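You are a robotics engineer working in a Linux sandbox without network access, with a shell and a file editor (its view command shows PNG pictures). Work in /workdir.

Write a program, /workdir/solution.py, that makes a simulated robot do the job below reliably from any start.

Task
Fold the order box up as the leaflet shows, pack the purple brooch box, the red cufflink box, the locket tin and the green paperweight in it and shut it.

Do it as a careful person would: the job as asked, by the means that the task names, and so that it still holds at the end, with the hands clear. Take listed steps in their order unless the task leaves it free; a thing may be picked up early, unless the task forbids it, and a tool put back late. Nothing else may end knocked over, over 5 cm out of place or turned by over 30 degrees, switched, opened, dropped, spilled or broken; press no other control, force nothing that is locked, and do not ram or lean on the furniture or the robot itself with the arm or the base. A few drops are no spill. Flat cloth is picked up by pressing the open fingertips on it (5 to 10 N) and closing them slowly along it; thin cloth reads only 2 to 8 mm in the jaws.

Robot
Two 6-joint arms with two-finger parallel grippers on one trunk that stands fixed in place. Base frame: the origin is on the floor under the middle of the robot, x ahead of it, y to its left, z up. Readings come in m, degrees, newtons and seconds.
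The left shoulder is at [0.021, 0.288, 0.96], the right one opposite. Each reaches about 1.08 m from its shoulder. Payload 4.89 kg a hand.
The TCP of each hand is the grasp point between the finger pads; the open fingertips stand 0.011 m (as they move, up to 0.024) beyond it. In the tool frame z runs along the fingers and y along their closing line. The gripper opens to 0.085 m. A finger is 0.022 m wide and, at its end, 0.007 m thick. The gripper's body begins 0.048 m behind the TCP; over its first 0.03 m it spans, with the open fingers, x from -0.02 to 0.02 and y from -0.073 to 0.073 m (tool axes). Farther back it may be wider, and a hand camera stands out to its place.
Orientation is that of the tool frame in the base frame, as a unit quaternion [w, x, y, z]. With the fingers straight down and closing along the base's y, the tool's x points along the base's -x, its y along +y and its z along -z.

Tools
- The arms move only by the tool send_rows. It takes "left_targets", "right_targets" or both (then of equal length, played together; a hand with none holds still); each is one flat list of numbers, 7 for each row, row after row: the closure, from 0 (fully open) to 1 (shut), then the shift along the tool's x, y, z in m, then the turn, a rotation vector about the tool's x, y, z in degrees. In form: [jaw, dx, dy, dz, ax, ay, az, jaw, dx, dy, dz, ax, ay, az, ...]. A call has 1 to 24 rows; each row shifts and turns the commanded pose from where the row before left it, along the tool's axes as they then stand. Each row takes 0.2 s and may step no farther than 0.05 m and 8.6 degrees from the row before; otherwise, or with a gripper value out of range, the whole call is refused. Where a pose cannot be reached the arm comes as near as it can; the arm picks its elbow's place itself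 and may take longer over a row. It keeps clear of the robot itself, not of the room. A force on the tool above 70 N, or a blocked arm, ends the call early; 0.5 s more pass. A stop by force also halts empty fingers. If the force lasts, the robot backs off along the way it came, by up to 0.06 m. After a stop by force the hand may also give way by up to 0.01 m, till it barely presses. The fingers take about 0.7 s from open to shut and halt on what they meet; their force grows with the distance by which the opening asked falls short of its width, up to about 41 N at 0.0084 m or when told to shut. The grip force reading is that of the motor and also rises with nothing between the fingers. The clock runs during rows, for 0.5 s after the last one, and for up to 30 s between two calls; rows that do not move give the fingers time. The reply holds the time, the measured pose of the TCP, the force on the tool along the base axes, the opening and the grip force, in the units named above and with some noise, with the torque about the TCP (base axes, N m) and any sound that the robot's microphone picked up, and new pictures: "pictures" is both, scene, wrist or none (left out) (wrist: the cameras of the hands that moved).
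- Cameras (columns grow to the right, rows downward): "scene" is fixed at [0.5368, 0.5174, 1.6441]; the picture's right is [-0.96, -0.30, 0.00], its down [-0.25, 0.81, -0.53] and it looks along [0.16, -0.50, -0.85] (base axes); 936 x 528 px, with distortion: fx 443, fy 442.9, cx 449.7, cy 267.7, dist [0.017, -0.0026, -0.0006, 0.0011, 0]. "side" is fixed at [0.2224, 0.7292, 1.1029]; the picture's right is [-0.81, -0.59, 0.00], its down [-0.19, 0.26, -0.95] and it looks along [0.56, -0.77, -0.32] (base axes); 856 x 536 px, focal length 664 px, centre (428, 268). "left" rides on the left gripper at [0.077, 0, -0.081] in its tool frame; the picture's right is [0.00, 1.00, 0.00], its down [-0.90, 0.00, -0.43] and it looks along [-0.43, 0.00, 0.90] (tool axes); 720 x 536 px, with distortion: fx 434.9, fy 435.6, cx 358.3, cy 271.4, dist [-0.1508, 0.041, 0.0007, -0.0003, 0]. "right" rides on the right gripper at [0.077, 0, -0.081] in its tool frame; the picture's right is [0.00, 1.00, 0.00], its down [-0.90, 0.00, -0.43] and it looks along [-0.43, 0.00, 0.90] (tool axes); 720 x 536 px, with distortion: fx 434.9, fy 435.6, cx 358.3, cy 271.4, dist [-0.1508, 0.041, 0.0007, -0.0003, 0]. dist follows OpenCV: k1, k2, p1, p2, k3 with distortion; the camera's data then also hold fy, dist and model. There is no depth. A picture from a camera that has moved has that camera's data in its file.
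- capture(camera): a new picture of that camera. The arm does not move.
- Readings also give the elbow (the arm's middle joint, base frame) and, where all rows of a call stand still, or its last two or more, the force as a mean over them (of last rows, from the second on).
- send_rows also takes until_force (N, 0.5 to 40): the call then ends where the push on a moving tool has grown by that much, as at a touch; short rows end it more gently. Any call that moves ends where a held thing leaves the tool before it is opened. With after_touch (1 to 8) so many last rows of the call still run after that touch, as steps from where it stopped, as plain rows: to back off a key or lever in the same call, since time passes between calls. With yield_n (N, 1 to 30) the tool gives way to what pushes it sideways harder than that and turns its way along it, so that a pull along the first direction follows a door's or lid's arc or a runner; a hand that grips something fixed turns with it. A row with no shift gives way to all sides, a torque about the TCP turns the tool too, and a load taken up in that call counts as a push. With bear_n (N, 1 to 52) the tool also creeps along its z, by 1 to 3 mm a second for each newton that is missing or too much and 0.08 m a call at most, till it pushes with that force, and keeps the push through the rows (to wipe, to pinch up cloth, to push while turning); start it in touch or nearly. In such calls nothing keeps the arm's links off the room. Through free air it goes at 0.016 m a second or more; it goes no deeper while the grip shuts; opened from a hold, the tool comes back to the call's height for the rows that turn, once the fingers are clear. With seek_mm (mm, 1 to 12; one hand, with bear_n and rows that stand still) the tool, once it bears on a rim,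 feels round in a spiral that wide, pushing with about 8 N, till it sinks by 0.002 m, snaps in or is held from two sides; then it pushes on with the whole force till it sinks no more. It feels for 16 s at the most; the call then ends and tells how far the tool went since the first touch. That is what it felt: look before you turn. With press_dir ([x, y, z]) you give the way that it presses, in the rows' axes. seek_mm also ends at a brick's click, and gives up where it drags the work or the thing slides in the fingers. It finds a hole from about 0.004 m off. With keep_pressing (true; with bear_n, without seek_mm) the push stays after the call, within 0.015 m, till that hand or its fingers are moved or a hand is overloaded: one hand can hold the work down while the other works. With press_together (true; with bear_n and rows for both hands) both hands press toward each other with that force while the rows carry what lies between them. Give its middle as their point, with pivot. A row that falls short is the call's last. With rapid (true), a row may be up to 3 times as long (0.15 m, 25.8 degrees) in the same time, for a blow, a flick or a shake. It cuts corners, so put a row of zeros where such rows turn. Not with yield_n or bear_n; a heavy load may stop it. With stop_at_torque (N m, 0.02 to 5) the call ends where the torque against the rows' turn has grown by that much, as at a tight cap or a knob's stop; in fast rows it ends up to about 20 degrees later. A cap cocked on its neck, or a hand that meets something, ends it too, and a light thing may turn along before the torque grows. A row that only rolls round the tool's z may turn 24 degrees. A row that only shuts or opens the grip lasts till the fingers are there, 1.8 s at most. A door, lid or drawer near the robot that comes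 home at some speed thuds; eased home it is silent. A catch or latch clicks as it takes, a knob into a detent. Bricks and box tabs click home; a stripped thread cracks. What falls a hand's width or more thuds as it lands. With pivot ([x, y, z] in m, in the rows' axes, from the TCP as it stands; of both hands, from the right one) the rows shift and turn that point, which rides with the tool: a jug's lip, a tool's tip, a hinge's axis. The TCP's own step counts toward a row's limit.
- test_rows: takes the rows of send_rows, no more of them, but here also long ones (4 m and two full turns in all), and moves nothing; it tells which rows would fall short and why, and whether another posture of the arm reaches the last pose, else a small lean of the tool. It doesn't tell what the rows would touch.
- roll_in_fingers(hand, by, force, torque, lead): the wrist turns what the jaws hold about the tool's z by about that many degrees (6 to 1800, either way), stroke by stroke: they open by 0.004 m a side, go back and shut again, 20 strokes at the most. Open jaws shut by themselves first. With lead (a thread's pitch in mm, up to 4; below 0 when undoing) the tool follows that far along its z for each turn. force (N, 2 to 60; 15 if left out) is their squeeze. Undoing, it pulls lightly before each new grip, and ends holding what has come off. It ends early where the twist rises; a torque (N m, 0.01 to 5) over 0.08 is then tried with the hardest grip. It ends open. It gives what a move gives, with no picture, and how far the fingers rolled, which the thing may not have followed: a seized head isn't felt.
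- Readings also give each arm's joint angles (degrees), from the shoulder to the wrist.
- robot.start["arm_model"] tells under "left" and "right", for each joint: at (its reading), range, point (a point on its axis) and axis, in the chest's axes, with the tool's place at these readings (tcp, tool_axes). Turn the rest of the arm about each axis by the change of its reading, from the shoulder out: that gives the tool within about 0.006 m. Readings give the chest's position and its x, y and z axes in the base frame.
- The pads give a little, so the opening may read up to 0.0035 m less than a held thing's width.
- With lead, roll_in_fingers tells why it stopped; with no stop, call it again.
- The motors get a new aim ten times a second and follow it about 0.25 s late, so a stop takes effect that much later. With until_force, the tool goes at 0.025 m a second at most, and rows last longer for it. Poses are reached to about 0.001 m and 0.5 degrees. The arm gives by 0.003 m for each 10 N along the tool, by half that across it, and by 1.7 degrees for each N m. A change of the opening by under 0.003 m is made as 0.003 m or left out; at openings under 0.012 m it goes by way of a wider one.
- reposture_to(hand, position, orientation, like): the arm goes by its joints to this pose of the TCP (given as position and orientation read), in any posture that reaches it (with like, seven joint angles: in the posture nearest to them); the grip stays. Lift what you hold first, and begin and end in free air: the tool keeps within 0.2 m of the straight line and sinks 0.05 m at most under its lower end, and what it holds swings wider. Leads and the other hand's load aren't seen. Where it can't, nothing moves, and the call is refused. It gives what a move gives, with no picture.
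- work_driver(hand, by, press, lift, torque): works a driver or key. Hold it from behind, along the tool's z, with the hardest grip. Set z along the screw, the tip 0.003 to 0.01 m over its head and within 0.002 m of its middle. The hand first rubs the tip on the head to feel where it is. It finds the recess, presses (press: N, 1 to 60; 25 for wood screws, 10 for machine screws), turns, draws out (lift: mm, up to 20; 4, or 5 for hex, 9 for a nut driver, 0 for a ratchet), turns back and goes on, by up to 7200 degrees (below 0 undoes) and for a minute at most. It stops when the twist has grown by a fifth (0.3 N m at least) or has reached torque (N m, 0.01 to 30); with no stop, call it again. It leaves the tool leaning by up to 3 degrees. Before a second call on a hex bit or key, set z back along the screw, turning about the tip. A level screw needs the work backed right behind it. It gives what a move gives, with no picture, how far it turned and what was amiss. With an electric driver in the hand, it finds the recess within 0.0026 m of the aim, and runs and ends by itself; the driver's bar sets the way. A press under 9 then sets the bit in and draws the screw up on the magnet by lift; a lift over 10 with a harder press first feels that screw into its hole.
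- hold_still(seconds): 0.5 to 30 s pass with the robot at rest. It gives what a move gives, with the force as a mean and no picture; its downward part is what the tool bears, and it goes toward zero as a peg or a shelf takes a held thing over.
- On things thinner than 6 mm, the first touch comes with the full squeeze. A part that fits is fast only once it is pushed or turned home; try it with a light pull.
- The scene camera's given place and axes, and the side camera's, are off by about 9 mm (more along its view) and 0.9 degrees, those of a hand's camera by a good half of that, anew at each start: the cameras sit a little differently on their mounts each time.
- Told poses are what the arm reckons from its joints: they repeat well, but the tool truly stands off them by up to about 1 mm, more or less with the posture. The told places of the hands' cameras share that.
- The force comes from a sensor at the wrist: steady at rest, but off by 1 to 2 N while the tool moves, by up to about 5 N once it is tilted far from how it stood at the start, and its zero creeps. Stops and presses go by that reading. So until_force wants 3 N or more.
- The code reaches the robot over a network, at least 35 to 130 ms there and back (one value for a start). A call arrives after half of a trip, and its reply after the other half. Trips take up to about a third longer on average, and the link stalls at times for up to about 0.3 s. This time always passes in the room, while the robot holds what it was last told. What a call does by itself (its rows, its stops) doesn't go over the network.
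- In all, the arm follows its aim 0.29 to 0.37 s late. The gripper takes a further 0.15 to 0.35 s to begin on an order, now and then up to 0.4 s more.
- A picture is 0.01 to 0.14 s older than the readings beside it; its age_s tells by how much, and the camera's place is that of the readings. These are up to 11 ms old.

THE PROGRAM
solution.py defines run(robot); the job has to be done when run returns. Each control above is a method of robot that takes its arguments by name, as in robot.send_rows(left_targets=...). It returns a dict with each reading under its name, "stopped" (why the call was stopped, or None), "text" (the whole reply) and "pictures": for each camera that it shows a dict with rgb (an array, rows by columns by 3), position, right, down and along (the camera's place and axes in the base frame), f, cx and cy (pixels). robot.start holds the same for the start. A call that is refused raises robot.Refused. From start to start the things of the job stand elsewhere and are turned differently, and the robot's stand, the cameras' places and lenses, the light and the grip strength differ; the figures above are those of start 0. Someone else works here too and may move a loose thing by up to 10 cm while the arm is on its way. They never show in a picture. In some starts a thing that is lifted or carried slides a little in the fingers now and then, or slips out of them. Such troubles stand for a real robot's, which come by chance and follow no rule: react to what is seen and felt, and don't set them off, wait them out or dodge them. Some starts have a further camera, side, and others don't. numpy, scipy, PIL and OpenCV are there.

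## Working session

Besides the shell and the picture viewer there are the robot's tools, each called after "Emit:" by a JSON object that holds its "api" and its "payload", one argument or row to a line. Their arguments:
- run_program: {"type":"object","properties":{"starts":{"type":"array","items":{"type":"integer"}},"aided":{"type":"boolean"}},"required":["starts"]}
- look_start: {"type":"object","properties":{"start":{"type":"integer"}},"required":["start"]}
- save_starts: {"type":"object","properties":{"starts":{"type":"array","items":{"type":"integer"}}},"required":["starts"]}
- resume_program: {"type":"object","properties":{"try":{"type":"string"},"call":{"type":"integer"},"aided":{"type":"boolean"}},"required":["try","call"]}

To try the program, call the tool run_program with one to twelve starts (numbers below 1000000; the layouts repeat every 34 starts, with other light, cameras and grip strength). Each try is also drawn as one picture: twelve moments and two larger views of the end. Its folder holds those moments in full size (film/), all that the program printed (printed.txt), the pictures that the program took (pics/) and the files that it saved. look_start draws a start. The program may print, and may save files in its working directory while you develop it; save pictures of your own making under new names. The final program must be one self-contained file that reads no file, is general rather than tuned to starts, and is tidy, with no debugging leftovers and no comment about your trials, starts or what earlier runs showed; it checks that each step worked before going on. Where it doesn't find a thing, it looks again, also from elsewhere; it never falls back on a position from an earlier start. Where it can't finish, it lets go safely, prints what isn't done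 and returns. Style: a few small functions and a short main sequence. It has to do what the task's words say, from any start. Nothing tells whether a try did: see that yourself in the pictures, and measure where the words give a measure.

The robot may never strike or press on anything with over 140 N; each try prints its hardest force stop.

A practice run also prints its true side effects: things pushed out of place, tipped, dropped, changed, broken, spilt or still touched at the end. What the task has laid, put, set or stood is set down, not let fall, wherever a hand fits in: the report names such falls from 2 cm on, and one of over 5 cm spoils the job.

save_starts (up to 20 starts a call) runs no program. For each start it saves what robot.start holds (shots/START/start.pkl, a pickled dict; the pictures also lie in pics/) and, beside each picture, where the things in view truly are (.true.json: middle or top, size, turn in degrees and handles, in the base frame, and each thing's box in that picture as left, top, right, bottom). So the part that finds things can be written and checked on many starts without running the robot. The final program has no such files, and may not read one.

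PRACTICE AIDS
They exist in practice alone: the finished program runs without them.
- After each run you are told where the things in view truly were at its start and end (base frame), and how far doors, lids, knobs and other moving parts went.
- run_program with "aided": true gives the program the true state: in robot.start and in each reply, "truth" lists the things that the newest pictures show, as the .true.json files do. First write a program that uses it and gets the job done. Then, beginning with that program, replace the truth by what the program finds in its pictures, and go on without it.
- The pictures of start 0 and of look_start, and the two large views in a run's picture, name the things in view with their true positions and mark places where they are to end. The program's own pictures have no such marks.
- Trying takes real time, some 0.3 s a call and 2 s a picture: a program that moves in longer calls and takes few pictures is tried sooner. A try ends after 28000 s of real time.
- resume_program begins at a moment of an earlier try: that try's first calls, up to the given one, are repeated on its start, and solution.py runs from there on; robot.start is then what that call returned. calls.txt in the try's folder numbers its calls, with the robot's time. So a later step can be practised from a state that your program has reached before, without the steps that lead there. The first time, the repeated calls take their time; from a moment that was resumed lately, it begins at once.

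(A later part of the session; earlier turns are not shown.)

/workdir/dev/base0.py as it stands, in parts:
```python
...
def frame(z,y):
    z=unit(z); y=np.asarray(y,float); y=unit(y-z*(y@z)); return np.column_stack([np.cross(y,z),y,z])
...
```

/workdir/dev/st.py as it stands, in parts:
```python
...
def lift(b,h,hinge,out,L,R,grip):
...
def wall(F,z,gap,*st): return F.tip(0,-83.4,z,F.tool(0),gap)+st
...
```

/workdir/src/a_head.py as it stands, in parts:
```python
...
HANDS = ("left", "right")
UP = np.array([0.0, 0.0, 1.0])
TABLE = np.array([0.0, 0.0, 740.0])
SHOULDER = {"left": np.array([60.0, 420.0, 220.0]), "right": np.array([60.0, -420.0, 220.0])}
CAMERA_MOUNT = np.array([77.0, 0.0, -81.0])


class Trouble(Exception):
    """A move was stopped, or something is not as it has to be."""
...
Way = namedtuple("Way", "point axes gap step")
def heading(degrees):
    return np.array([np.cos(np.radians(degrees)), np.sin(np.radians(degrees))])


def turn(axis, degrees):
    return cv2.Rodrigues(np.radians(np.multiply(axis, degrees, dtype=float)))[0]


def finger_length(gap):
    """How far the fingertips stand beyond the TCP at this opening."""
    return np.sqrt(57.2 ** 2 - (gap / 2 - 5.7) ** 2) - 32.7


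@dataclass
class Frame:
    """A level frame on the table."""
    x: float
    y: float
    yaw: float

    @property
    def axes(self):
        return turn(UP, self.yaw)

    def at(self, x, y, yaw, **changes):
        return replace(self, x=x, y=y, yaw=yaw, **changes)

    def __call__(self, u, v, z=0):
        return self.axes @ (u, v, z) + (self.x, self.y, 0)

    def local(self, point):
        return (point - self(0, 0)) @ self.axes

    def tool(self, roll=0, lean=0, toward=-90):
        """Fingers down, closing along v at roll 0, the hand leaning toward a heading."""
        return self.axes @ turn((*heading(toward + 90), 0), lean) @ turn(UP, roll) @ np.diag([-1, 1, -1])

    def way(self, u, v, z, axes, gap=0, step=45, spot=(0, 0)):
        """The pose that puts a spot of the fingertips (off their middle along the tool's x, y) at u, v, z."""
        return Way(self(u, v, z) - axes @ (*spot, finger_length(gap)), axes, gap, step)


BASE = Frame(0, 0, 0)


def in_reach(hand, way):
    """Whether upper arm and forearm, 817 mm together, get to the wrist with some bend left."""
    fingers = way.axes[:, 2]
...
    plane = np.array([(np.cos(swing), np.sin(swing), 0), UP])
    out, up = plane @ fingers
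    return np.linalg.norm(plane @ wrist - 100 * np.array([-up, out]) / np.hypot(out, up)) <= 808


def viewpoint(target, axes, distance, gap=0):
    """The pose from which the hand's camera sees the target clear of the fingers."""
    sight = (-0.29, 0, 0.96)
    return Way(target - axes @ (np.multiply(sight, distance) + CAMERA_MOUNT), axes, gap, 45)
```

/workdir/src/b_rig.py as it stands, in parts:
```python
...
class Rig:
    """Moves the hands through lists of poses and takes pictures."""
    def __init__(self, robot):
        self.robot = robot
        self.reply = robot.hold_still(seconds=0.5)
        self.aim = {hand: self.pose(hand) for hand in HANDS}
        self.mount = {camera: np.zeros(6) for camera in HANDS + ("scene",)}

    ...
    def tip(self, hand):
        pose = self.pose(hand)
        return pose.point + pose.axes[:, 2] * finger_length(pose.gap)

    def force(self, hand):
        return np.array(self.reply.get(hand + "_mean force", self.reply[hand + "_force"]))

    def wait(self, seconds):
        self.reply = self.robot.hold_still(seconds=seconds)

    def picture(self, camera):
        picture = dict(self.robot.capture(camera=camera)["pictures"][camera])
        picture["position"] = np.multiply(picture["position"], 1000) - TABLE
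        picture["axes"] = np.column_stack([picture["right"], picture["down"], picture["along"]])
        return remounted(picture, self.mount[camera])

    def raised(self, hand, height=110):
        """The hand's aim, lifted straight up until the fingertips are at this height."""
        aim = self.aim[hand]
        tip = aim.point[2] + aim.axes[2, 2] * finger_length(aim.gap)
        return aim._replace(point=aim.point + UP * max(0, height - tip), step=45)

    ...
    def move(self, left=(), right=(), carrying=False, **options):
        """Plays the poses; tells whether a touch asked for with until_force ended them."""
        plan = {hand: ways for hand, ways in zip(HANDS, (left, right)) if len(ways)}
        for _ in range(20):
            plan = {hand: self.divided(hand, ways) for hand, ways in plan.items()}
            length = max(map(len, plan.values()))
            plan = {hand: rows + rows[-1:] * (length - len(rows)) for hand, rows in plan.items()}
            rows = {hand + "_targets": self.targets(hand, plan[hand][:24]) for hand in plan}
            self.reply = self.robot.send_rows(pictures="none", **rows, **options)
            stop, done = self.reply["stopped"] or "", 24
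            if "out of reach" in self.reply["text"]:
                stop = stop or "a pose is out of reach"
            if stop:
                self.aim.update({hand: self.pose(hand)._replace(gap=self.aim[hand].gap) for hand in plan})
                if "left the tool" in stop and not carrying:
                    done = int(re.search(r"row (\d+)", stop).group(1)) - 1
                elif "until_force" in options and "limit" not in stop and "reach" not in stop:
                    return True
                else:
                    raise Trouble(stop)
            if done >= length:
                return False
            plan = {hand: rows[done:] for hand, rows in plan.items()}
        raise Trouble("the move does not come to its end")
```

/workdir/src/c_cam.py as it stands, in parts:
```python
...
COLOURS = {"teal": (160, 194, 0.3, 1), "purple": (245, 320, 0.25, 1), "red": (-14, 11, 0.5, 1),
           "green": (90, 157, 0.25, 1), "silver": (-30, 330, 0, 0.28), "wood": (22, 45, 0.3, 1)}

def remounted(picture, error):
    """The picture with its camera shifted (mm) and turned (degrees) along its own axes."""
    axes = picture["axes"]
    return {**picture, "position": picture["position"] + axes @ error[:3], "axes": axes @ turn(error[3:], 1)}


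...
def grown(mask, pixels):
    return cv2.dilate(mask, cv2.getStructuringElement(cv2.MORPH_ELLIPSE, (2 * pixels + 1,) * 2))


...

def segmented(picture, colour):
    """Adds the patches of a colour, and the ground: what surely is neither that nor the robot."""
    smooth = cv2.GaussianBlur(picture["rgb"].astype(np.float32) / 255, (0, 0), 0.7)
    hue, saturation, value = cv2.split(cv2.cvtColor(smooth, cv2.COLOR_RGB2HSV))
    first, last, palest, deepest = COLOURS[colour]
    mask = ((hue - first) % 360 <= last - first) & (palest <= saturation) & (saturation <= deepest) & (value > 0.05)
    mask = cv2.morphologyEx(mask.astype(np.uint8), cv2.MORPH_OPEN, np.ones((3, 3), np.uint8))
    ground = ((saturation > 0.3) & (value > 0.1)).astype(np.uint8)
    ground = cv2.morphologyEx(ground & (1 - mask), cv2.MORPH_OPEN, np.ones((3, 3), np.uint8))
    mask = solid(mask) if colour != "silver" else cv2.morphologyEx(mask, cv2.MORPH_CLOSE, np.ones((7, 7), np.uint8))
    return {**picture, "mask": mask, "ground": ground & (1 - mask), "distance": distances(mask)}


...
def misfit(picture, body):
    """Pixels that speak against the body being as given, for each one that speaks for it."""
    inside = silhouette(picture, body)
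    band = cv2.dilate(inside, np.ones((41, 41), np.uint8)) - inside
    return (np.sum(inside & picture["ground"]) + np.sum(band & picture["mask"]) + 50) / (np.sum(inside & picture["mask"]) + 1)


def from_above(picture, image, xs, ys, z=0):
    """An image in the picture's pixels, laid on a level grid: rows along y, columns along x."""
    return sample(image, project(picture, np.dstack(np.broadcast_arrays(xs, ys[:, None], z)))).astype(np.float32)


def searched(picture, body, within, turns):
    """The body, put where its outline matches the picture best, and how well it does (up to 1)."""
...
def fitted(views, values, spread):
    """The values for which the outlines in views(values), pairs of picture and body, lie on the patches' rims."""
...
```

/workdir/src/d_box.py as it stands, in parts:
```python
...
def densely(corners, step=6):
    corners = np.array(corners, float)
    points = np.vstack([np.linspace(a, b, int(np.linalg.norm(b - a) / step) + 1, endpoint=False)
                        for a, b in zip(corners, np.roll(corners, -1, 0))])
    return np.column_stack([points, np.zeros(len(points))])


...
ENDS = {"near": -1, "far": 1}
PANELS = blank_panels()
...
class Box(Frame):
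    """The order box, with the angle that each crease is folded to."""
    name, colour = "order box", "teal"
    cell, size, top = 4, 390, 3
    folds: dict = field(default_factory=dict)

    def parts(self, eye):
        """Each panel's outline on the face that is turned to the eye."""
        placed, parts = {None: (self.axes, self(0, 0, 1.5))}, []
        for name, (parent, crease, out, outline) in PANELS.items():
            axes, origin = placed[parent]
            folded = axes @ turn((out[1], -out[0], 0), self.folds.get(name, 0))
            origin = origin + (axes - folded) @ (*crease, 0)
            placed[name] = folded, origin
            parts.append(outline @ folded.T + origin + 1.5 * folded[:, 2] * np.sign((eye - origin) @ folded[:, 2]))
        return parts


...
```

View /tmp/s.png

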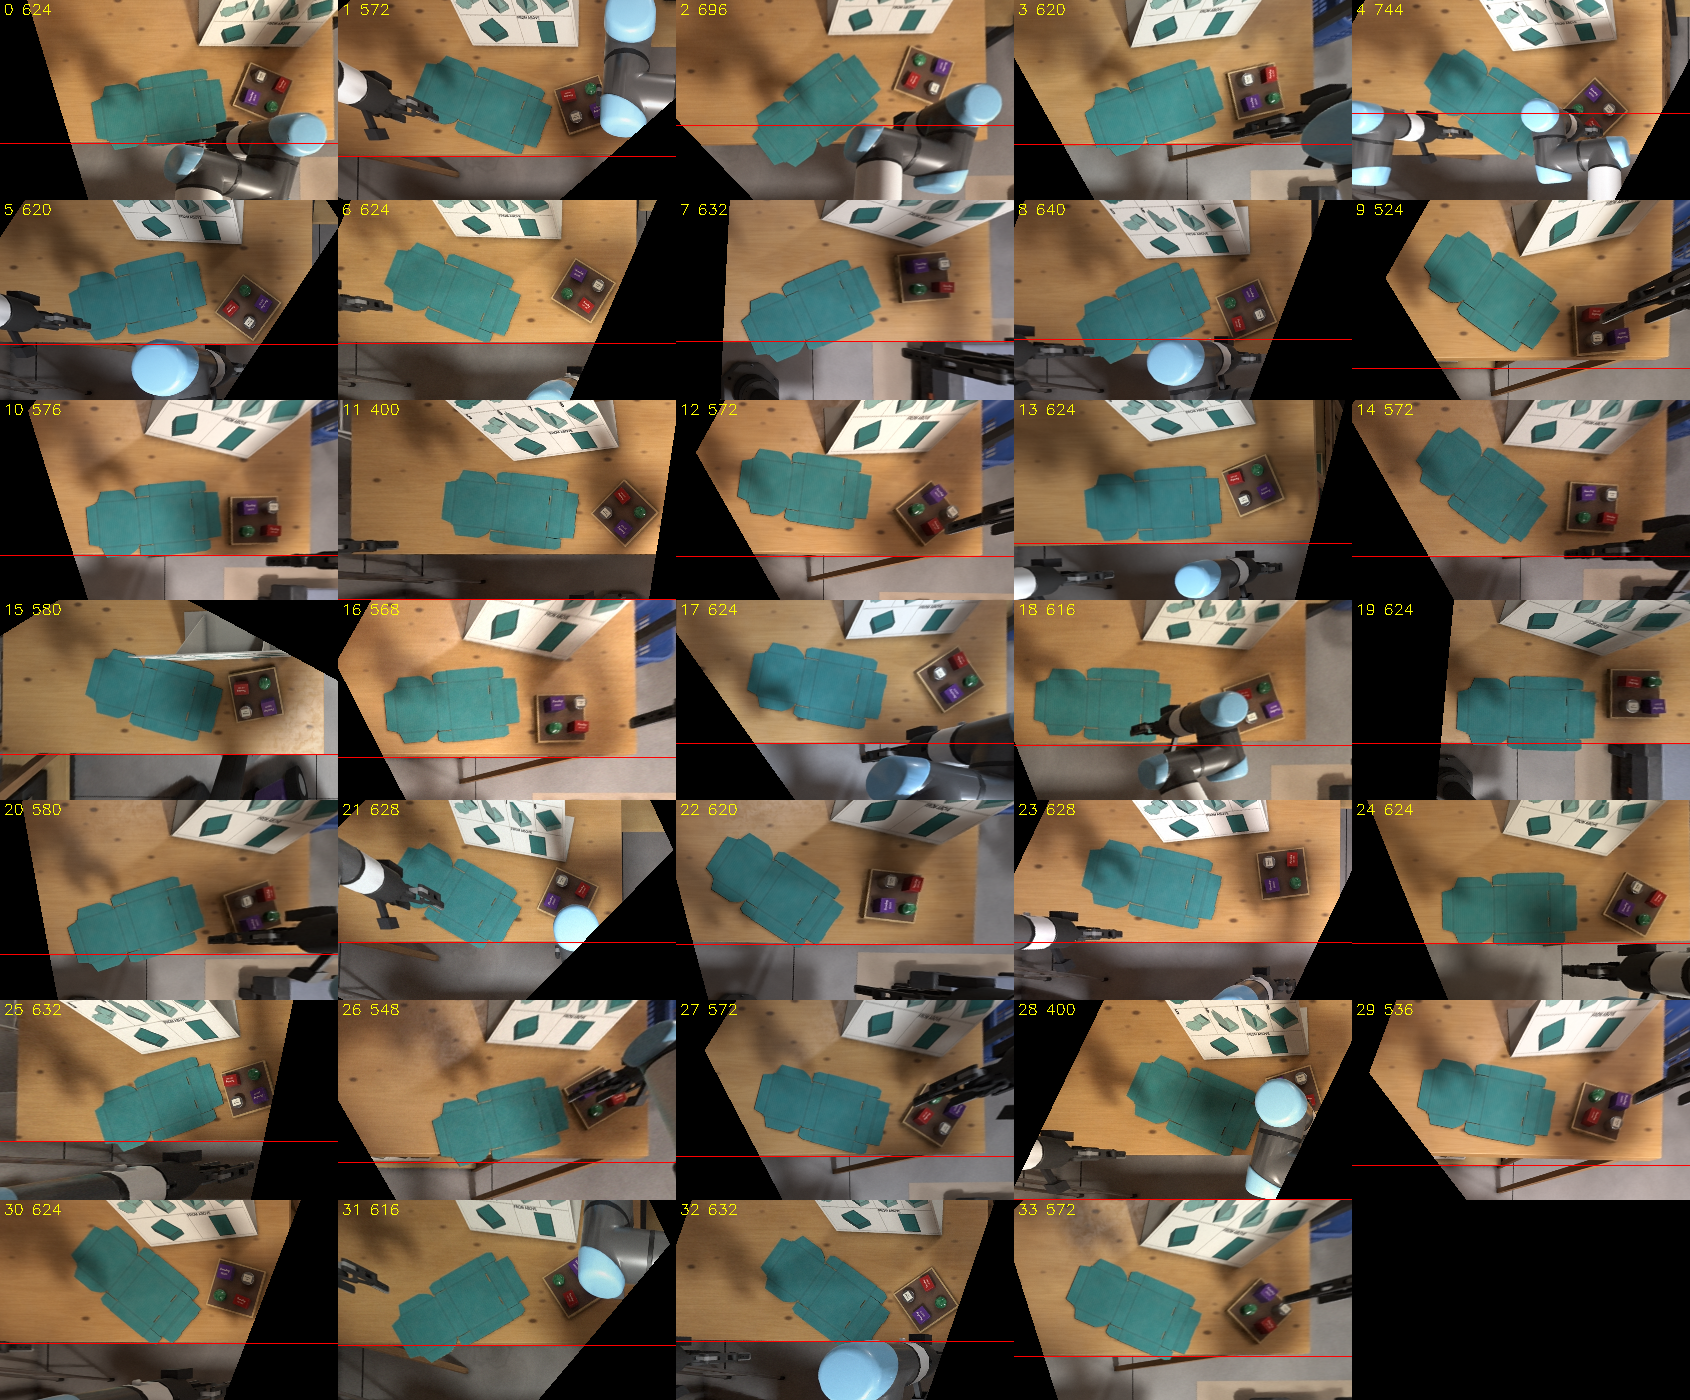

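```bash
cd /workdir; python3 - <<'E'
s=open('src/a_head.py').read()
a=s.index('    def tool(self'); 
s=s[:a]+'''    def tool(self, roll=0, lean=0, toward=-90):
        """Fingers down, closing along v at roll 0, the hand leaning toward a heading."""
        return self.axes @ leaning(lean, toward) @ turn(UP, roll) @ np.diag([-1, 1, -1])

    def way(self, u, v, z, axes, gap=0, step=45, spot=(0, 0)):
        """The pose that puts a spot of the fingertips (off their middle along the tool's x, y) at u, v, z."""
        return Way(self(u, v, z) - axes @ (*spot, finger_length(gap)), axes, gap, step)

    def off(self, other):
        """How far apart the two frames are within 150 mm of their origins."""
        return np.hypot(self.x - other.x, self.y - other.y) + 2.6 * abs(wrapped(self.yaw - other.yaw))


BASE = Frame(0, 0, 0)
PARK = {"left": BASE.way(600, 520, 220, BASE.tool(0)), "right": BASE.way(620, -330, 200, BASE.tool(90))}


def in_reach(hand, way, spare=0):
    """Whether upper arm and forearm, 817 mm together, get to the wrist with some bend left."""
    fingers = way.axes[:, 2]
    wrist = way.point - 242 * fingers - SHOULDER[hand]
    swing = np.arctan2(wrist[1], wrist[0]) + np.arcsin(134 / np.hypot(*wrist[:2])) * np.sign(SHOULDER[hand][1])
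    plane = np.array([(np.cos(swing), np.sin(swing), 0), UP])
    out, up = plane @ fingers
    return np.linalg.norm(plane @ wrist - 100 * np.array([-up, out]) / np.hypot(out, up)) <= 810 - spare


def first(choices, trouble):
    for choice in choices:
        return choice
    raise Trouble(trouble)


def viewpoint(hand, target, axes, distance, gap=85):
    """A pose in reach, leaning as little as may be, from which the camera sees the target clear of the fingers."""
    homeward = np.degrees(np.arctan2(*(SHOULDER[hand] - target)[1::-1]))
    leaned = (leaning(lean, homeward) @ axes for lean in range(0, 50, 6))
    ways = (Way(target - axes @ (distance * SIGHT + CAMERA_MOUNT), axes, gap, 45) for axes in leaned)
    return first((way for way in ways if in_reach(hand, way, 10)), "a view is out of reach")


'''
s=s.replace('CAMERA_MOUNT = np.array([77.0, 0.0, -81.0])\n','CAMERA_MOUNT = np.array([77.0, 0.0, -81.0])\nSIGHT = np.array([-0.29, 0.0, 0.96])\n')
s=s.replace('def finger_length','''def leaning(degrees, toward):
    return turn((*heading(toward + 90), 0), degrees)


def wrapped(degrees, period=360):
    return (degrees + period / 2) % period - period / 2


def finger_length''')
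open('src/a_head.py','w').write(s)

s=open('src/b_rig.py').read()
s=s.replace('for camera in HANDS + ("scene",)}','for camera in HANDS}').replace('self.mount = {camera: np.zeros(6) for camera in HANDS}','self.mount = {hand: np.zeros(6) for hand in HANDS}')
s=s.replace('''    def picture(self, camera):
        picture = dict(self.robot.capture(camera=camera)["pictures"][camera])''','''    def picture(self, hand):
        picture = dict(self.robot.capture(camera=hand)["pictures"][hand])''').replace('self.mount[camera])','self.mount[hand])')
s=s.replace('''        raise Trouble("the move does not come to its end")
''','''        raise Trouble("the move does not come to its end")

    def go(self, hand, *ways, **options):
        return self.move(**{hand: ways}, **options)

    def travel(self, **goals):
        """Lifts the hands clear of the walls and takes each to its pose."""
        goals = {hand: way for hand, way in goals.items() if way is not self.arrived.get(hand)}
        self.move(**{hand: [self.raised(hand), way] for hand, way in goals.items()})
''')
s=s.replace('''        goals = {hand: way for hand, way in goals.items() if way is not self.arrived.get(hand)}
''','')
open('src/b_rig.py','w').write(s)

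s=open('src/c_cam.py').read()
s=s.replace(', "wood": (22, 45, 0.3, 1)}','}')
s=s.replace('''def segmented(picture, colour):
    """Adds the patches of a colour, and the ground: what surely is neither that nor the robot."""
    smooth = cv2.GaussianBlur(picture["rgb"].astype(np.float32) / 255, (0, 0), 0.7)
    hue, saturation, value = cv2.split(cv2.cvtColor(smooth, cv2.COLOR_RGB2HSV))
    first, last, palest, deepest = COLOURS[colour]
    mask = ((hue - first) % 360 <= last - first) &''','''def tones(picture):
    """Hue, saturation and value."""
    smooth = cv2.GaussianBlur(picture["rgb"].astype(np.float32) / 255, (0, 0), 0.7)
    return cv2.split(cv2.cvtColor(smooth, cv2.COLOR_RGB2HSV))


def segmented(picture, colour):
    """Adds the patches of a colour, and the ground: what surely is neither that nor the robot."""
    hue, saturation, value = tones(picture)
    low, high, palest, deepest = COLOURS[colour]
    mask = ((hue - low) % 360 <= high - low) &''')
open('src/c_cam.py','w').write(s)

s=open('src/d_box.py').read()
s=s.replace('''    def parts(self, eye):
        """Each panel's''','''    def folded(self, folds):
        return replace(self, folds={**self.folds, **dict(folds)})

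    def parts(self, eye):
        """Each panel's''')
s=s.replace('''    cell, size, top = 4, 390, 3
''','''    cell, size, top, turns = 4, 390, 3, range(-180, 180, 6)
''')
a=s.index('@dataclass\nclass Thing')
s=s[:a]+'''@dataclass
class Thing(Frame):
    """A thing to pack, given by its outlines at some heights over its foot, with its place in the box."""
    name: str
    colour: str
    rings: list
    turns: range
    place: tuple
    foot: float = 12
    cell, size = 2, 70

    @property
    def top(self):
        return self.foot + self.rings[-1][0, 2]

    def width(self, bearing):
        """Its width along a heading of the base frame."""
        return np.ptp(self.rings[0][:, :2] @ heading(bearing - self.yaw))

    def parts(self, eye):
        return [np.vstack(self.rings) @ self.axes.T + self(0, 0, self.foot)]


def block(name, colour, length, width, height, place):
    outline = densely(np.array([(1, 1), (-1, 1), (-1, -1), (1, -1)]) * (length / 2, width / 2), 3)
    return Thing(*TRAY_SIDE, 0, name, colour, [outline, outline + UP * height], range(0, 180, 10), place)


def disc(name, colour, profile, place):
    circle = np.array([(*heading(angle), 0) for angle in range(0, 360, 6)])
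    return Thing(*TRAY_SIDE, 0, name, colour, [circle * radius + UP * z for radius, z in profile], range(1), place)


TRAY_SIDE = (790, -200)
THINGS = (block("purple brooch box", "purple", 52, 52, 20, (-32, 35)),
          block("red cufflink box", "red", 54, 40, 20, (-33, -27)),
          disc("locket tin", "silver", [(24.5, 0), (24.5, 19)], (34, -27)),
          disc("green paperweight", "green", [(23, 0), (23, 8), (17, 17), (6, 21)], (33, 35)))


'''
open('src/d_box.py','w').write(s)
E
cat > src/e_look.py <<'E'
# ---------------------------------------------------------------- looking

def find(rig, hand, body, picture=None):
    """Finds a body roughly: in the picture at hand, else from one place over the table after the other."""
    rows = sorted(range(-400, 401, 200), key=lambda y: abs(y - body.y))
    for y, roll in [(y, roll) for roll in (0, 90) for y in rows[:3]] + [(None, None)]:
        if picture:
            found, score = searched(segmented(picture, body.colour), body, 500, body.turns)
            if score > 0.6:
                return found, picture
        if y is not None:
            rig.travel(**{hand: viewpoint(hand, BASE(790, y), BASE.tool(roll), 500)})
            picture = rig.picture(hand)
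    raise Trouble(f"the {body.name} is not to be seen")


def calibrated(rig):
    """Finds the flat blank, and from it how the hands' cameras sit on their mounts. Also gives the pictures."""
    def views(values):
        mounts = {"left": values[3:9], "right": values[9:]}
        return [(remounted(picture, mounts[hand]), Box(*values[:3])) for hand, picture in taken]

    box = Box(790, 200, 0)
    for _ in range(3):
        rig.travel(**PARK)
        box, _ = find(rig, "left", box)
        taken = []
        for hand, v, axes, distance in (("left", 60, (0,), 430), ("left", -70, (-90,), 300), ("left", 200, (90, 17, 90), 380),
                                        ("right", -70, (90 - box.yaw,), 360), ("right", -70, (-box.yaw,), 330)):
            if hand == "right":
                rig.travel(left=PARK["left"])
            rig.travel(**{hand: viewpoint(hand, box(0, v), box.tool(*axes), distance)})
            taken.append((hand, segmented(rig.picture(hand), box.colour)))
            if len(taken) == 1:
                box, _ = searched(taken[0][1], box, 200, box.turns)
        values = fitted(views, np.r_[box.x, box.y, box.yaw, np.zeros(12)], np.r_[30, 30, 10, ([5] * 3 + [0.6] * 3) * 2])
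        if max(misfit(*view) for view in views(values)) < 0.012:
            rig.mount = {"left": values[3:9], "right": values[9:]}
            return Box(values[0], values[1], wrapped(values[2])), [picture for picture, _ in views(values)]
    raise Trouble("the views of the blank do not agree")


def table_edge(pictures, box):
    """The x at which the table's wood begins."""
    xs, ys, votes = np.arange(box.x, 400, -4), box.y + np.arange(-300, 400, 8), 0
    for picture in pictures:
        beside = (grown(picture["mask"], 20) & picture["ground"]) > 0
        hue, saturation, value = (tone / np.median(tone[beside]) for tone in tones(picture))
        wood = (abs(hue - 1) < 0.3) & (saturation > 0.8) & (value > 0.35)
        votes += from_above(picture, np.where(picture["mask"], 0, 2.0 * wood - 1), xs, ys).sum(0)
    return xs[np.argmax(np.cumsum(votes))]


def tray_end(things):
    """The y up to which the tray reaches: its corners lie 71 mm beyond the things."""
    points = np.array([(thing.x, thing.y) for thing in things])
    outward = points - points.mean(0)
    return max(points[:, 1] + np.maximum(71 * outward[:, 1] / np.linalg.norm(outward, axis=1), 35))


def box_in(picture, box, doubtful):
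    """The box fitted to a picture, with the angles of the doubtful creases."""
    def posed(values):
        return box.at(*values[:3]).folded(zip(doubtful, values[3:]))

    for name in doubtful:
        expected = box.folds.get(name, 0)
        guesses = [box.folded({name: angle}) for angle in (expected, *range(0, 121, 10))]
        box = min(guesses, key=lambda guess: misfit(picture, guess) + 4e-5 * abs(guess.folds[name] - expected))
    values = np.array([box.x, box.y, box.yaw] + [box.folds[name] for name in doubtful], float)
    return posed(fitted(lambda values: [(picture, posed(values))], values, np.array([10, 10, 3] + [10] * len(doubtful))))


def lookout(box, v):
    return viewpoint("left", box(0, v), box.tool(90, 17, 90), 380)


def look(rig, box, v, *doubtful):
    """The box as the left camera sees it from above v."""
    for _ in range(3):
        rig.travel(left=lookout(box, v))
        picture = segmented(rig.picture("left"), box.colour)
        seen = box_in(picture, box, doubtful)
        if misfit(picture, seen) > 0.03:
            seen = box_in(picture, searched(picture, box, 150, range(-45, 46, 3))[0], doubtful)
        if misfit(picture, seen) <= 0.03:
            return seen
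        rig.travel(right=PARK["right"])
        box, _ = find(rig, "left", box)
    raise Trouble("the box does not look as it should")


E
cat > src/f_fold.py <<'E'
# ---------------------------------------------------------------- folding

def holding(box, u, v, z=100):
    return box.way(u, v, z, box.tool(90, 25), 50)


def press(rig, hand, box, u, v, axes, against, depth=25):
    """Pins the card to the table with the open fingertips, braced against a push to come."""
    low = 3 + 11 * abs(axes[2, 0])
    du, dv = 4.5 * np.array(against) - (2, 0)
    rig.go(hand, *(box.way(u, v, z, axes, 50) for z in (100, low + 6, low)), box.way(u + du, v + dv, low - depth, axes, 50, 6))
    if rig.force(hand)[2] < 15:
        raise Trouble("the hand does not bear on the card")


def pinned(rig, box, u, v, against):
    """Pins the card at u, v with the right hand, and gives the box as it then lies."""
    for _ in range(4):
        rig.travel(left=lookout(box, max(v, -110) + 70), right=holding(box, u, v))
        aimed, box = box, look(rig, box, max(v, -110) + 70)
        if box.off(aimed) < 15:
            press(rig, "right", box, u, v, box.tool(90, 25), against)
            aimed, box = box, look(rig, box, max(v, -110) + 70)
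            if box.off(aimed) < 10:
                return box
    raise Trouble("the box does not stay in its place")


def flank(box, crease, out, axes):
    """Poses of the shut fingers by how far out from a crease their flank is, and how high over it their tips are."""
    return lambda w, z, step=45: box.way(*(np.add(crease, np.multiply(out, w + 11))), z + 1.5, axes, 0, step)


def edge_grip(rig, hand, box, crease, out, length, axes, force):
    """Pushes the fingers' flank on a flat panel's edge, which friction then lets them lift.

    Gives the flank's poses from the crease as felt, and the arc that lifts the edge."""
    at, outward = flank(box, crease, out, axes), box.axes @ (*out, 0)
    rig.go(hand, rig.raised(hand), at(length + 9, 90), at(length + 9, 8), *[at(length + 9, -1.5, 5)] * 4)
    idle, squeeze, sink = rig.force(hand), force / 3, 4.5 + max(0, 0.1 * force * outward[0])
    for _ in range(4):
        rig.go(hand, *[at(length - squeeze, -sink, 4)] * 3)
        push = (rig.force(hand) - idle) @ outward
        if push > 0.85 * force:
            break
        squeeze += np.clip((force - push) / 2, 2, 5)
    felt = np.clip((rig.tip(hand) - box(*crease)) @ outward - 10.2 - length, -4, 4)
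    at = flank(box, np.add(crease, np.multiply(out, felt)), out, axes)
    arc = ((8, 1), (16, 1), (24, 1), (32, 0.9), (42, 0.6))
    return at, [at(*(length * heading(angle) - (share * (squeeze + felt), sink)), 3) for angle, share in arc]


def bend_up(rig, box, name, top, seconds=8):
    """Lifts a side, a wing or the flap from the table and bends it over to the angle top."""
    out = PANELS[name][2]
    length, radius, along = (49.5, 38, 10) if "side" in name else (41, 32, 192 * ("wing" in name))
    crease, axes = np.add(PANELS[name][1], (0, along)), box.tool(-90 * out[1])
    if box.folds.get(name, 0) < 35:
        at, arc = edge_grip(rig, "left", box, crease, out, length, axes, 0.48 * length + 1)
    else:
        at = flank(box, crease, out, axes)
        w, z = length * heading(min(box.folds[name], 90)) + (10, -12)
        arc = [rig.raised("left"), at(w, 90), at(w, z, 20), at(w / 2, z, 6)]

    def on_face(angle, step):
        way = at(*(radius * heading(angle) + 1.5 * heading(angle - 90)), step)
        return way._replace(point=way.point + box.axes[:, 1] * 40 * ("wing" in name) * np.clip(angle / 45 - 2, 0, 1))

    over = np.linspace(90, top, int((top - 90) / 12) + 2)
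    rig.go("left", *arc, on_face(70, 6), *(on_face(angle, 6) for angle in (90, 90, 90, *over, top, top)))
    rig.wait(seconds)
    clear = 8 if top > 120 else 35
    rig.go("left", *(on_face(angle, 15) for angle in np.linspace(top, 90, 4)), at(clear, length + 15, 20), at(clear, 90))


def bend_in(rig, box, name, top, seconds):
    """Sweeps an ear of a standing side round to the angle top, the hand rolling along."""
    su, sv = ENDS[name.split()[0]], PANELS[name][2][1]

    def on_face(angle, z=None, off=0, step=45):
        u, v = (95.5, 83.2) + 40 * heading(angle + 90) + (12.5 + off) * heading(angle)
        axes = box.tool(su * sv * np.clip(angle, 0, 140), 14, sv * (90 + su * (angle - 90)))
        return box.way(su * u, sv * v, z or np.interp(angle, (60, 115), (10, 22)), axes, 0, step)

    start = min(box.folds.get(name, 0), 60) - 45
    rig.go("left", rig.raised("left"), on_face(start, 85), on_face(start))
    rig.go("left", *(on_face(angle) for angle in (*np.linspace(start, top, int(top - start) // 8 + 1), top, top)))
    rig.wait(seconds)
    rig.go("left", on_face(top, 22, 8), on_face(top, 90, 15, 20))


Fold = namedtuple("Fold", "bend hold top seconds rest least")
FOLDS = {
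    "near side": Fold(bend_up, (0, -35), 162, 8, 91, 87),
    "far side": Fold(bend_up, (-10, -35), 164, 8, 91, 87),
    "far back ear": Fold(bend_in, (-10, -35), 166, 2, 92, 70),
    "near back ear": Fold(bend_in, (-10, -35), 166, 2, 92, 70),
    "far front ear": Fold(bend_in, (-35, -168), 162, 1, 92, 70),
    "near front ear": Fold(bend_in, (45, -168), 162, 1, 92, 70),
    "near wing": Fold(bend_up, (15, 165), 168, 8, 96, 90),
    "far wing": Fold(bend_up, (-15, 165), 168, 8, 96, 90),
    "flap": Fold(bend_up, (0, 175), 100, 0.5, 50, 38),
}


def fold(rig, box, name):
    """Creases one panel, bending it well past the angle that it is to spring back to."""
    bend, (u, v), top, seconds, rest, least = FOLDS[name]
    for _ in range(4):
        box = pinned(rig, box, u, v, PANELS[name][2] if bend is bend_up else (0, 0))
        bend(rig, box, name, top, seconds)
        box = look(rig, box.folded({name: rest}), max(v, -110) + 70, *{PANELS[name][0], name} - {"floor", "lid"})
        if box.folds[name] >= least:
            return box
        top += 5 * (box.folds[name] > least - 15)
    raise Trouble(f"the {name} does not stay folded")


def square_sides(rig, box):
    """Nudges the sides upright, so that the front ears lie where the front wall takes them in."""
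    for s in ENDS.values():
        at = flank(box, (94.5 * s, 0), (s, 0), box.tool(0))
        rig.go("left", rig.raised("left"), at(22, 90), at(22, 23.5), at(6.5, 23.5, 8), *[at(0, 23.5, 3)] * 6, at(17, 23.5, 8), at(17, 90))
    return look(rig, box, -40, "near side", "far side")


def rolling(box, v, z, lean, gap, step=7):
    """Poses of the right hand by where its rear finger's pad ends."""
    return box.way(0, v, z, box.tool(0, lean), gap, step, (0, -gap / 2))


def roll_front(rig, box):
    """Raises the front wall and rolls it over the ears till its tabs are in the floor. The right hand keeps hold of it."""
    rig.travel(left=box.way(0, 40, 100, box.tool(-90, 20, 90), 50))
    press(rig, "left", box, 0, 40, box.tool(-90, 20, 90), (0, -0.5), 20)
    at, arc = edge_grip(rig, "right", box, (0, -86.6), (0, -1), 104, box.tool(90), 14)
    up = [at(*(104 * heading(angle) - (short, 12)), 9) for angle, short in ((35, 4), (50, 0), (65, 0), (80, 0))]
    over = [at(w, z, 6) for w, z in ((0, 88), (-15, 85), (-28, 76), (-37, 64), (-41, 53), (-43, 46), (-43, 39), (-42, 32))]
    rig.go("right", *arc[:3], *up, *(way for way in over for _ in range(3)))
    rig.go("right", at(-42, 55, 15), at(-25, 80, 15), at(10, 90, 15), at(70, 90, 20), at(90, 110))
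    down = ((-140, 50, 25, 42), (-110, 48, 25, 42), (-95, 44, 25, 42), (-88.5, 35, 25, 42), (-88.5, 34, 12, 42),
            (-88.5, 33, 0, 42), (-88.5, 27, 0, 36), (-88.5, 20, 0, 32), (-88.5, 14, 0, 32), (-88.5, 9, 0, 32),
            (-88.5, 4, 0, 32), (-88.5, 4, 0, 26), (-89, 4, 0, 20), (-89, 5, 0, 14), (-89, 6, 0, 8))
    rig.go("right", rolling(box, -215, 90, 25, 42, 45), rolling(box, -210, 50, 25, 42, 45),
           *(rolling(box, *pose) for pose in down for _ in range(4)))
    rig.go("right", *[rolling(box, -89, 6, 0, 8)._replace(gap=0)] * 4)
    if not 6 < rig.gap("right") < 12:
        raise Trouble("the front wall does not close over the ears")
    return box.folded({"front": 90, "rim": 90, "inner": 90})


def front_wall(box, z, gap, step=45):
    return box.way(0, -83.4, z, box.tool(0), gap, step)


def near_wall(box, z, gap, step=45):
    return box.way(-94.5, 20, z, box.tool(90), gap, step)


def seat_front(rig, box):
    """Lets the rolled wall go and presses it home from above."""
    rig.go("right", *[front_wall(box, 7, 24)] * 4, front_wall(box, 70, 24), *[front_wall(box, 70, 0)] * 4,
           front_wall(box, 54, 0), *[front_wall(box, 42, 0, 3)] * 4)
    height = rig.tip("right")[2]
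    rig.travel(left=lookout(box, 30), right=box.way(0, -200, 110, box.tool(0)))
    if not 47 < height < 55:
        raise Trouble("the front wall is not locked")
    return look(rig, box, 30, "near side", "far side")


def slide(rig, hand, wall, box, goal):
    """Pinches a standing wall and slides the box along the table to the goal."""
    for _ in range(4):
        if box.off(goal) < 12:
            return box
        rig.travel(**{**PARK, hand: wall(box, 90, 44)})
        rig.go(hand, wall(box, 18, 44), *[wall(box, 18, 0)] * 4)
        if rig.gap(hand) > 1:
            path = np.linspace((box.x, box.y, box.yaw), (goal.x, goal.y, goal.yaw), int(box.off(goal) / 12) + 2)
            rig.go(hand, *(wall(box.at(*place), 18, 0) for place in path))
            box = box.at(*path[-1])
        rig.go(hand, *[wall(box, 18, 40)] * 4, wall(box, 90, 40))
        rig.travel(right=PARK["right"])
        box = look(rig, box, 30)
    raise Trouble("the box does not follow the hand")


def workplace(box, edge, y_least, needs):
    """A square place for the box, on the table and clear of the tray, at which the hands reach the poses needed."""
    places = (box.at(edge + inset, y, 0) for inset in (115, 100, 85, 70, 55) for y in np.arange(y_least, 400, 10))
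    return first((place for place in places if all(in_reach(hand, way, 8) for hand, way in needs(place))), "no place is in reach")


def body_needs(box):
    return (("left", box.way(133, -103, 110, box.tool(0, 14, 45))), ("left", box.way(164, 10, 110, box.tool(0))),
            ("right", holding(box, 0, -35, 110)), ("right", front_wall(box, 70, 0)))


def lid_needs(box):
    return ("left", box.way(151, 192, 110, box.tool(0))), ("right", holding(box, 15, 175, 110))


def from_behind(box, v, z, lean, step=12):
    """Poses of the left hand, leaning back, by where the front corner of its shut fingers is."""
    return box.way(0, v, z, box.tool(-90, lean, 90), 0, step, (-11, 0))


def under_lid(box, radius, angle, lean, step=12):
    return from_behind(box, *((86.6, 1.5) + radius * heading(angle)), lean, step)


def raise_back(rig, box):
    """Creases the back wall upright, while the right hand holds the box by its front wall."""
    rig.travel(left=under_lid(box, 290, 25, 32, 45), right=front_wall(box, 100, 30))
    rig.go("right", front_wall(box, 22, 30), *[front_wall(box, 22, 0)] * 4)
    up = ((260, 5, 32), (200, 5, 32), (198, 20, 40), (195, 35, 45), (190, 50, 45), (180, 65, 45), (150, 75, 42),
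          (110, 80, 38), (75, 85, 32), (65, 90, 30), (65, 94, 30))
    rig.go("left", *(under_lid(box, *pose) for pose in up for _ in range(2)))
    rig.wait(8)
    rig.go("left", under_lid(box, 65, 70, 50), under_lid(box, 130, 50, 55), under_lid(box, 260, 30, 45, 25),
           from_behind(box, 340, 230, 20, 45))
    rig.go("right", *[front_wall(box, 22, 30)] * 4, front_wall(box, 110, 30))
    box = look(rig, box.folded({"back": 41}), 170, "back", "lid")
    if box.folds["back"] < 30:
        raise Trouble("the back wall does not stay up")
    return box


E
cat > src/g_pack.py <<'E'
# ---------------------------------------------------------------- packing

def thing_in(picture, thing, within):
    """The thing fitted to a picture, or None where it isn't within that distance of where it was."""
    picture = segmented(picture, thing.colour)
    thing, score = searched(picture, thing, within, thing.turns)
    values = fitted(lambda values: [(picture, thing.at(*values))], np.array([thing.x, thing.y, thing.yaw]), np.array([5, 5, 10]))
    return thing.at(*values) if score > 0.6 else None


def close_look(rig, thing):
    """The thing as the right camera sees it from straight above, where its height doesn't shift it."""
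    for _ in range(4):
        rig.travel(right=viewpoint("right", thing(0, 0, thing.top), BASE.tool(70, 10, 160 - 360), 215))
        seen = thing_in(rig.picture("right"), thing, 130)
        if seen and np.hypot(seen.x - thing.x, seen.y - thing.y) < 15:
            return seen
        thing = seen or find(rig, "right", thing)[0]
    raise Trouble(f"the {thing.name} does not stay in its place")


def room(point, box, others):
    """How far a point is from the box's walls and from the other things."""
    beyond = abs(box.local(point)[:2]) - (94.5, 83)
    walls = np.linalg.norm(np.maximum(beyond, 0)) - min(beyond.max(), 0) - 5
    return min([walls] + [np.hypot(point[0] - other.x, point[1] - other.y) - 28 for other in others])


def grip_on(thing, box, others):
    """The roll and lean that take the thing with room for the fingers, and bring it to its place in reach."""
    def cost(grip):
        roll, lean = grip
        width, across = thing.width(roll + 90), np.append(heading(roll + 90), 0)
        tightest = min(room(thing(0, 0) + s * across * (width / 2 + 10), box, others) for s in (-1, 1))
        return lean + width + abs(roll - 70) / 10 + 5 * max(0, 12 - tightest)

    def reaches(roll, lean):
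        return (in_reach("right", BASE.way(thing.x, thing.y, 80, BASE.tool(roll, lean, roll + 180), 60))
                and in_reach("right", box.way(*thing.place, 80, box.tool(90, lean), 60)))

    rolls = [wrapped(thing.yaw + roll - 45) + 45 for roll in range(0, 360, 90 if len(thing.turns) > 1 else 15)]
    grips = [(roll, lean) for roll in rolls if abs(roll - 45) <= 95 for lean in range(0, 25, 6) if reaches(roll, lean)]
    return first(sorted(grips, key=cost), f"the {thing.name} is out of reach")


def pick(rig, thing, roll, lean):
    """Feels for what the thing stands on and grips it 6 mm over that. Tells whether it is held."""
    axes, width = BASE.tool(roll, lean, roll + 180), thing.width(roll + 90)
    low = 11 * np.sin(np.radians(lean))

    def at(z, gap, step=45):
        return BASE.way(thing.x, thing.y, z + low, axes, width, step)._replace(gap=gap)

    rig.go("right", at(76, width + 18), at(50, width + 18))
    rig.go("right", at(-8, width + 18, 5), until_force=4)
    foot = min((12, 3, 0), key=lambda level: abs(level - rig.tip("right")[2] + low))
    if rig.tip("right")[2] - low < 17:
        rig.go("right", *[at(foot + 6, width + 18, 5)] * 2, *[at(foot + 6, width - 10)] * 5)
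        if abs(rig.gap("right") - width) < 6:
            rig.go("right", at(foot + 16, width - 10, 10), at(70, width - 10, 25))
            return rig.gap("right") > width - 6
    rig.go("right", *[rig.aim["right"]._replace(gap=width + 18)] * 4, at(76, width + 18))
    return False


def put(rig, box, thing, lean):
    """Carries the held thing over the walls and sets it down at its place. Gives the box as last seen."""
    width, gap, low = rig.gap("right") + 1, rig.aim["right"].gap, 11 * np.sin(np.radians(lean))

    def at(z, gap, step):
        return box.way(*thing.place, z + low, box.tool(90, lean), width, step)._replace(gap=gap)

    rig.go("right", at(70, gap, 30))
    box = look(rig, box, 190)
    if rig.gap("right") > width - 6:
        rig.go("right", at(70, gap, 30))
        rig.go("right", at(9, gap, 5), until_force=6)
        rig.go("right", *[rig.aim["right"]._replace(gap=width + 7)] * 4, at(35, width + 7, 10), at(76, width + 7, 45))
    return box


def pack(rig, box, things, index):
    """Puts one thing in its place in the box, and takes it again wherever it is seen to lie otherwise."""
    thing, others = things[index], things[:index] + things[index + 1:]
    for _ in range(5):
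        thing = close_look(rig, thing)
        roll, lean = grip_on(thing, box, others)
        if pick(rig, thing, roll, lean):
            box = put(rig, box, thing, lean)
            rig.travel(right=box.way(0, -200, 100, box.tool(90, lean), 85))
            placed = thing_in(rig.picture("left"), thing.at(*box(*thing.place)[:2], box.yaw, foot=3), 80)
            thing = placed or thing
            if placed and np.linalg.norm(box.local(placed(0, 0))[:2] - thing.place) < 7:
                things[index] = placed
                return box
    raise Trouble(f"the {thing.name} does not get into the box")


E
cat > src/h_shut.py <<'E'
# ---------------------------------------------------------------- shutting

def on_lid(radius, angle, out=1.5):
    """v, z of a point on the lid's outer face, with the back wall upright and the lid open by this angle."""
    return (86.6, 50.5) + radius * heading(180 - angle) + out * heading(90 - angle)


def clamping(box, angle, lean, gap, step=8, radius=78):
    """Poses of the left hand with one finger on the lid; the other, opened, backs the back wall."""
    radius, spot = (radius - 7, gap / 2) if angle < lean else (radius, gap / 2 + 7)
    return box.way(0, *on_lid(radius, angle), box.tool(0, lean, 90), gap, step, (0, -spot))


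def from_front(box, v, z, lean=15, step=45):
    """Poses of the open right hand, leaning forward, by where the rear corners of its fingertips are."""
    return box.way(0, v, z, box.tool(90, lean), 60, step, (-11, 0))


def on_flap(bend, angle):
    return on_lid(163.1, angle, 0) + 29 * heading(180 - angle + bend) + 1.5 * heading(90 - angle + bend)


def lower_lid(rig, box):
    """Brings the lid over to just above the front wall, which the right hand keeps from sliding away."""
    start = box.folds["back"] - 15
    rig.travel(left=from_behind(box, 370, 230, 20, 45), right=from_front(box, -110, 110, 37))
    rig.move(left=[under_lid(box, 280, start, 42, 45)], right=[from_front(box, -100, 32, 37), from_front(box, -88.5, 32, 37, 4)])
    rig.go("left", under_lid(box, 200, start + 2, 42, 20),
           *(under_lid(box, *pose) for pose in ((195, 38, 45), (190, 50, 45), (180, 65, 45), (160, 78, 42))),
           *(from_behind(box, *on_lid(radius, angle), lean, 10)
             for radius, angle, lean in ((100, 90, 38), (90, 75, 30), (80, 60, 26), (78, 50, 26)) for _ in range(3)))
    rig.go("left", *(clamping(box, 50, 26, gap) for gap in range(0, 86, 5)))
    rig.go("left", *(clamping(box, angle, 28, 85) for angle in (35, 35, 35, 25, 25, 25, 21)), *[clamping(box, 21, 28, 76)] * 4)


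def tuck_flap(rig, box):
    """Bends the flap in and keeps it so while the lid goes down, till it is behind the front wall."""
    rig.go("right", from_front(box, -125, 40, 37, 12), from_front(box, -125, 110), from_front(box, *on_flap(50, 22.5) + (-4, 6), 15, 6),
           *(from_front(box, *on_flap(bend, 22), 15, 4) for bend in (55, 65, 80, 100) for _ in range(3)))
    rig.move(left=[clamping(box, angle, angle + 8, 75) for angle in (19, 17, 15, 13, 12, 12)],
             right=[from_front(box, *on_flap(*pose)) for pose in ((102, 20), (103, 18), (104, 16), (104, 14), (104, 13), (104, 13))])
    rig.move(left=[clamping(box, angle, angle + 9, 74) for angle in (11, 9, 8, 7, 7, 7)],
             right=[from_front(box, v, 60) for v in (-75, -78, -82, -88, -95, -100)])
    rig.go("right", from_front(box, -120, 110))


def shut(rig, box):
    box = look(rig, box, 170, "back", "lid")
    lower_lid(rig, box)
    tuck_flap(rig, box)
    rig.go("left", *[clamping(box, 0, 12, 73.5, 3)] * 3)
    rig.go("right", from_front(box, -50, 90, 20), from_front(box, -50, 68, 20), *[from_front(box, -50, 59, 20, 3)] * 3)
    rig.wait(10)
    rig.go("right", from_front(box, -55, 90, 20), from_front(box, -150, 120, 20))
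    rig.go("left", *[clamping(box, 0, 12, 85)] * 3, clamping(box, 40, 12, 85), clamping(box, 70, 12, 85, 15, 130))
    rig.travel(right=PARK["right"])
    return look(rig, box.folded({"back": 89, "lid": 91, "flap": 88, "near wing": 95, "far wing": 95}), 60, "back", "lid")


E
cat > src/y_main.py <<'E'
# ---------------------------------------------------------------- the job

def survey(rig):
    """The blank, the x of the table's edge and the things."""
    box, pictures = calibrated(rig)
    things, picture = [], None
    for thing in THINGS:
        thing, picture = find(rig, "right", thing, picture)
        things.append(thing)
    return box, table_edge(pictures, box), things


def fold_body(rig, box, edge, things):
    box = fold(rig, box, "near side")
    box = slide(rig, "left", near_wall, box, workplace(box, edge, tray_end(things) + 222, body_needs))
    for name in ("far side", "far back ear", "near back ear", "far front ear", "near front ear"):
        box = fold(rig, box, name)
    box = roll_front(rig, square_sides(rig, box))
    return seat_front(rig, box)


def fold_lid(rig, box, edge, things):
    box = slide(rig, "right", front_wall, box, workplace(box, edge, max(tray_end(things) + 108, 30), lid_needs))
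    for name in ("near wing", "far wing", "flap"):
        box = fold(rig, box, name)
    return raise_back(rig, box)


E
cat > dev/spy.py <<'E'
# ---- development only
import sys, json, pickle, time, traceback
np.set_printoptions(suppress=True, linewidth=200)
def log(*a):
    with open('log.txt','a') as f: print(*a,file=f)
TRUE={'left side':'near side','right side':'far side','left front ear':'near front ear','right front ear':'far front ear','left back ear':'near back ear','right back ear':'far back ear','left lid wing':'near wing','right lid wing':'far wing','front wall':'front','wall top':'rim','inner wall':'inner','back wall':'back','lid':'lid','lid flap':'flap'}
short=lambda k:''.join(w[0] for w in k.split()) if ' ' in k else k[:3]
class Spy:
    """wraps the robot; logs truth"""
    def __init__(s,robot): s.r=robot; s.start=robot.start; s.Refused=robot.Refused; s.seen={}; s.n=0; s.fresh={}; s.box=BASE; s.calls=0
    def __getattr__(s,k): s.calls+=1; return getattr(s.r,k)
    def capture(s,camera):
        r=s.r.capture(camera=camera); s.n+=1; s.calls+=1
        s.fresh={TRUE.get(n,n):t for t in r.get('truth') or [] for n in [t['name'].replace('order box ','')]}; s.seen.update(s.fresh)
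        if s.fresh: json.dump(list(s.fresh.values()),open('truth_%03d_%s.json'%(s.calls,camera),'w'))
        return r
    def pose(s):
        piv={'order box':(0,0),'near side':(-94.5,0),'far side':(94.5,0),'front':(0,-86.6),'back':(0,86.6)}
        flat=lambda n:n in s.fresh and abs(s.fresh[n]['now'])<2
        if flat('back'):
            piv['lid']=(0,135.6)
            if flat('lid'): piv['flap']=(0,298.7)
        if flat('front'): piv['rim']=(0,-135.5)
        A=[];Y=[]
        for n,(u,v) in piv.items():
            if n in s.fresh:
                p=s.fresh[n].get('pivot',s.fresh[n]['centre']); A+=[[1,0,u,-v],[0,1,v,u]]; Y+=[p[0]*1e3,p[1]*1e3]
        if len(A)<4: return None
        x,y,c,n=np.linalg.lstsq(np.array(A,float),np.array(Y),rcond=None)[0]
        return Frame(x,y,np.degrees(np.arctan2(n,c)))
    def angles(s): return ' '.join('%s=%.1f'%(short(k),t['now']) for k,t in sorted(s.fresh.items()) if 'now' in t and abs(t['now'])>0.7)
def caller(depth=2):
    f=sys._getframe(depth)
    while f.f_code.co_name in('go','travel','move'): f=f.f_back
    return f
_move=Rig.move
def move(self,left=(),right=(),**kw):
    f=caller(); tag=f.f_code.co_name; W=f.f_locals.get('box') or self.robot.box; n=self.robot.calls
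    try: return _move(self,left,right,**kw)
    finally:
        for h,w in zip(HANDS,(left,right)):
            if len(w) and self.robot.calls>n:
                p=self.pose(h); known=('clock','left_','right_','chest','left joints','right joints','stopped','stops so')
                extra=' | '.join(l for l in self.reply['text'].split('\n') if not l.startswith(known))[:200]
                log('%6.1f #%d'%(self.reply['clock'],self.robot.calls),tag,h[0],'tip',W.local(self.tip(h)).round(1),'err',((p.point-w[-1].point)@W.axes).round(1),'a%.1f'%np.degrees(Rotation.from_matrix(p.axes.T@w[-1].axes).magnitude()),'F',(self.force(h)@W.axes).round(1),'g%.1f'%p.gap,(self.reply['stopped'] or '')[:110],extra)
Rig.move=move
_box_in=box_in
def box_in(picture,box,doubtful):
    b=_box_in(picture,box,doubtful); t=SPY.pose(); SPY.box=b
    log('  BOX #%d'%SPY.calls,caller(3).f_code.co_name,'%.1f %.1f %.1f'%(b.x,b.y,b.yaw),'mv %.1f'%b.off(box),'mis %.3f'%misfit(picture,b),' '.join('%s=%.1f'%(short(k),b.folds[k]) for k in doubtful),
        *(['| err',t.local(b(0,0))[:2].round(1),'%.1f'%(b.yaw-t.yaw),SPY.angles()] if t else []))
    return b
_thing_in=thing_in
def thing_in(picture,thing,within):
    g=_thing_in(picture,thing,within); t=SPY.fresh.get(thing.name)
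    log('  THING #%d'%SPY.calls,caller(2).f_code.co_name,thing.colour,g and '%.1f %.1f %.1f'%(g.x,g.y,g.yaw),*(['| true',np.multiply(t['centre'],1000)-TABLE,t['yaw'],t['tilt']] if t else []))
    return g
def snap(rig,tag='',cam='scene'):
    rig.robot.capture(camera=cam); log('  SNAP #%d'%SPY.calls,tag,SPY.angles())
def save(tag,rig,**state):
    log('STATE',tag,'call',SPY.calls)
    pickle.dump(dict(state,mount=rig.mount,aim={h:tuple(w) for h,w in rig.aim.items()},calls=SPY.calls),open('state_%s.pkl'%tag,'wb'))
def begin(robot):
    global SPY
    SPY=Spy(robot); return Rig(SPY)
E
cat > dev/r_body.py <<'E'
def run(robot):
    rig=begin(robot)
    box,edge,things=survey(rig); t=SPY.pose()
    log('SURVEY',box,edge,t,[(th.colour,round(th.x),round(th.y)) for th in things],tray_end(things),rig.mount)
    box=fold_body(rig,box,edge,things)
    log('BODY',box,SPY.calls)
    box=fold_lid(rig,box,edge,things)
    log('LID',box,SPY.calls)
    for i in range(4): box=pack(rig,box,things,i)
    log('PACKED',box,SPY.calls)
    box=shut(rig,box)
    log('SHUT',box,SPY.calls)
E
python3 - <<'E'
s=open('/workdir/src/b_rig.py').read()
s=s.replace('''        self.move(**{hand: [self.raised(hand), way] for hand, way in goals.items()})
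''','''        plan = {hand: [self.raised(hand), way] for hand, way in goals.items()
                if np.linalg.norm(way.point - self.aim[hand].point) > 12 or not np.allclose(way.axes, self.aim[hand].axes, atol=0.05)}
        if plan:
            self.move(**plan)
''')
open('/workdir/src/b_rig.py','w').write(s)
E
dev/mk r_body.py; wc solution.py
```

```text
 1018  6237 49240 solution.py
```

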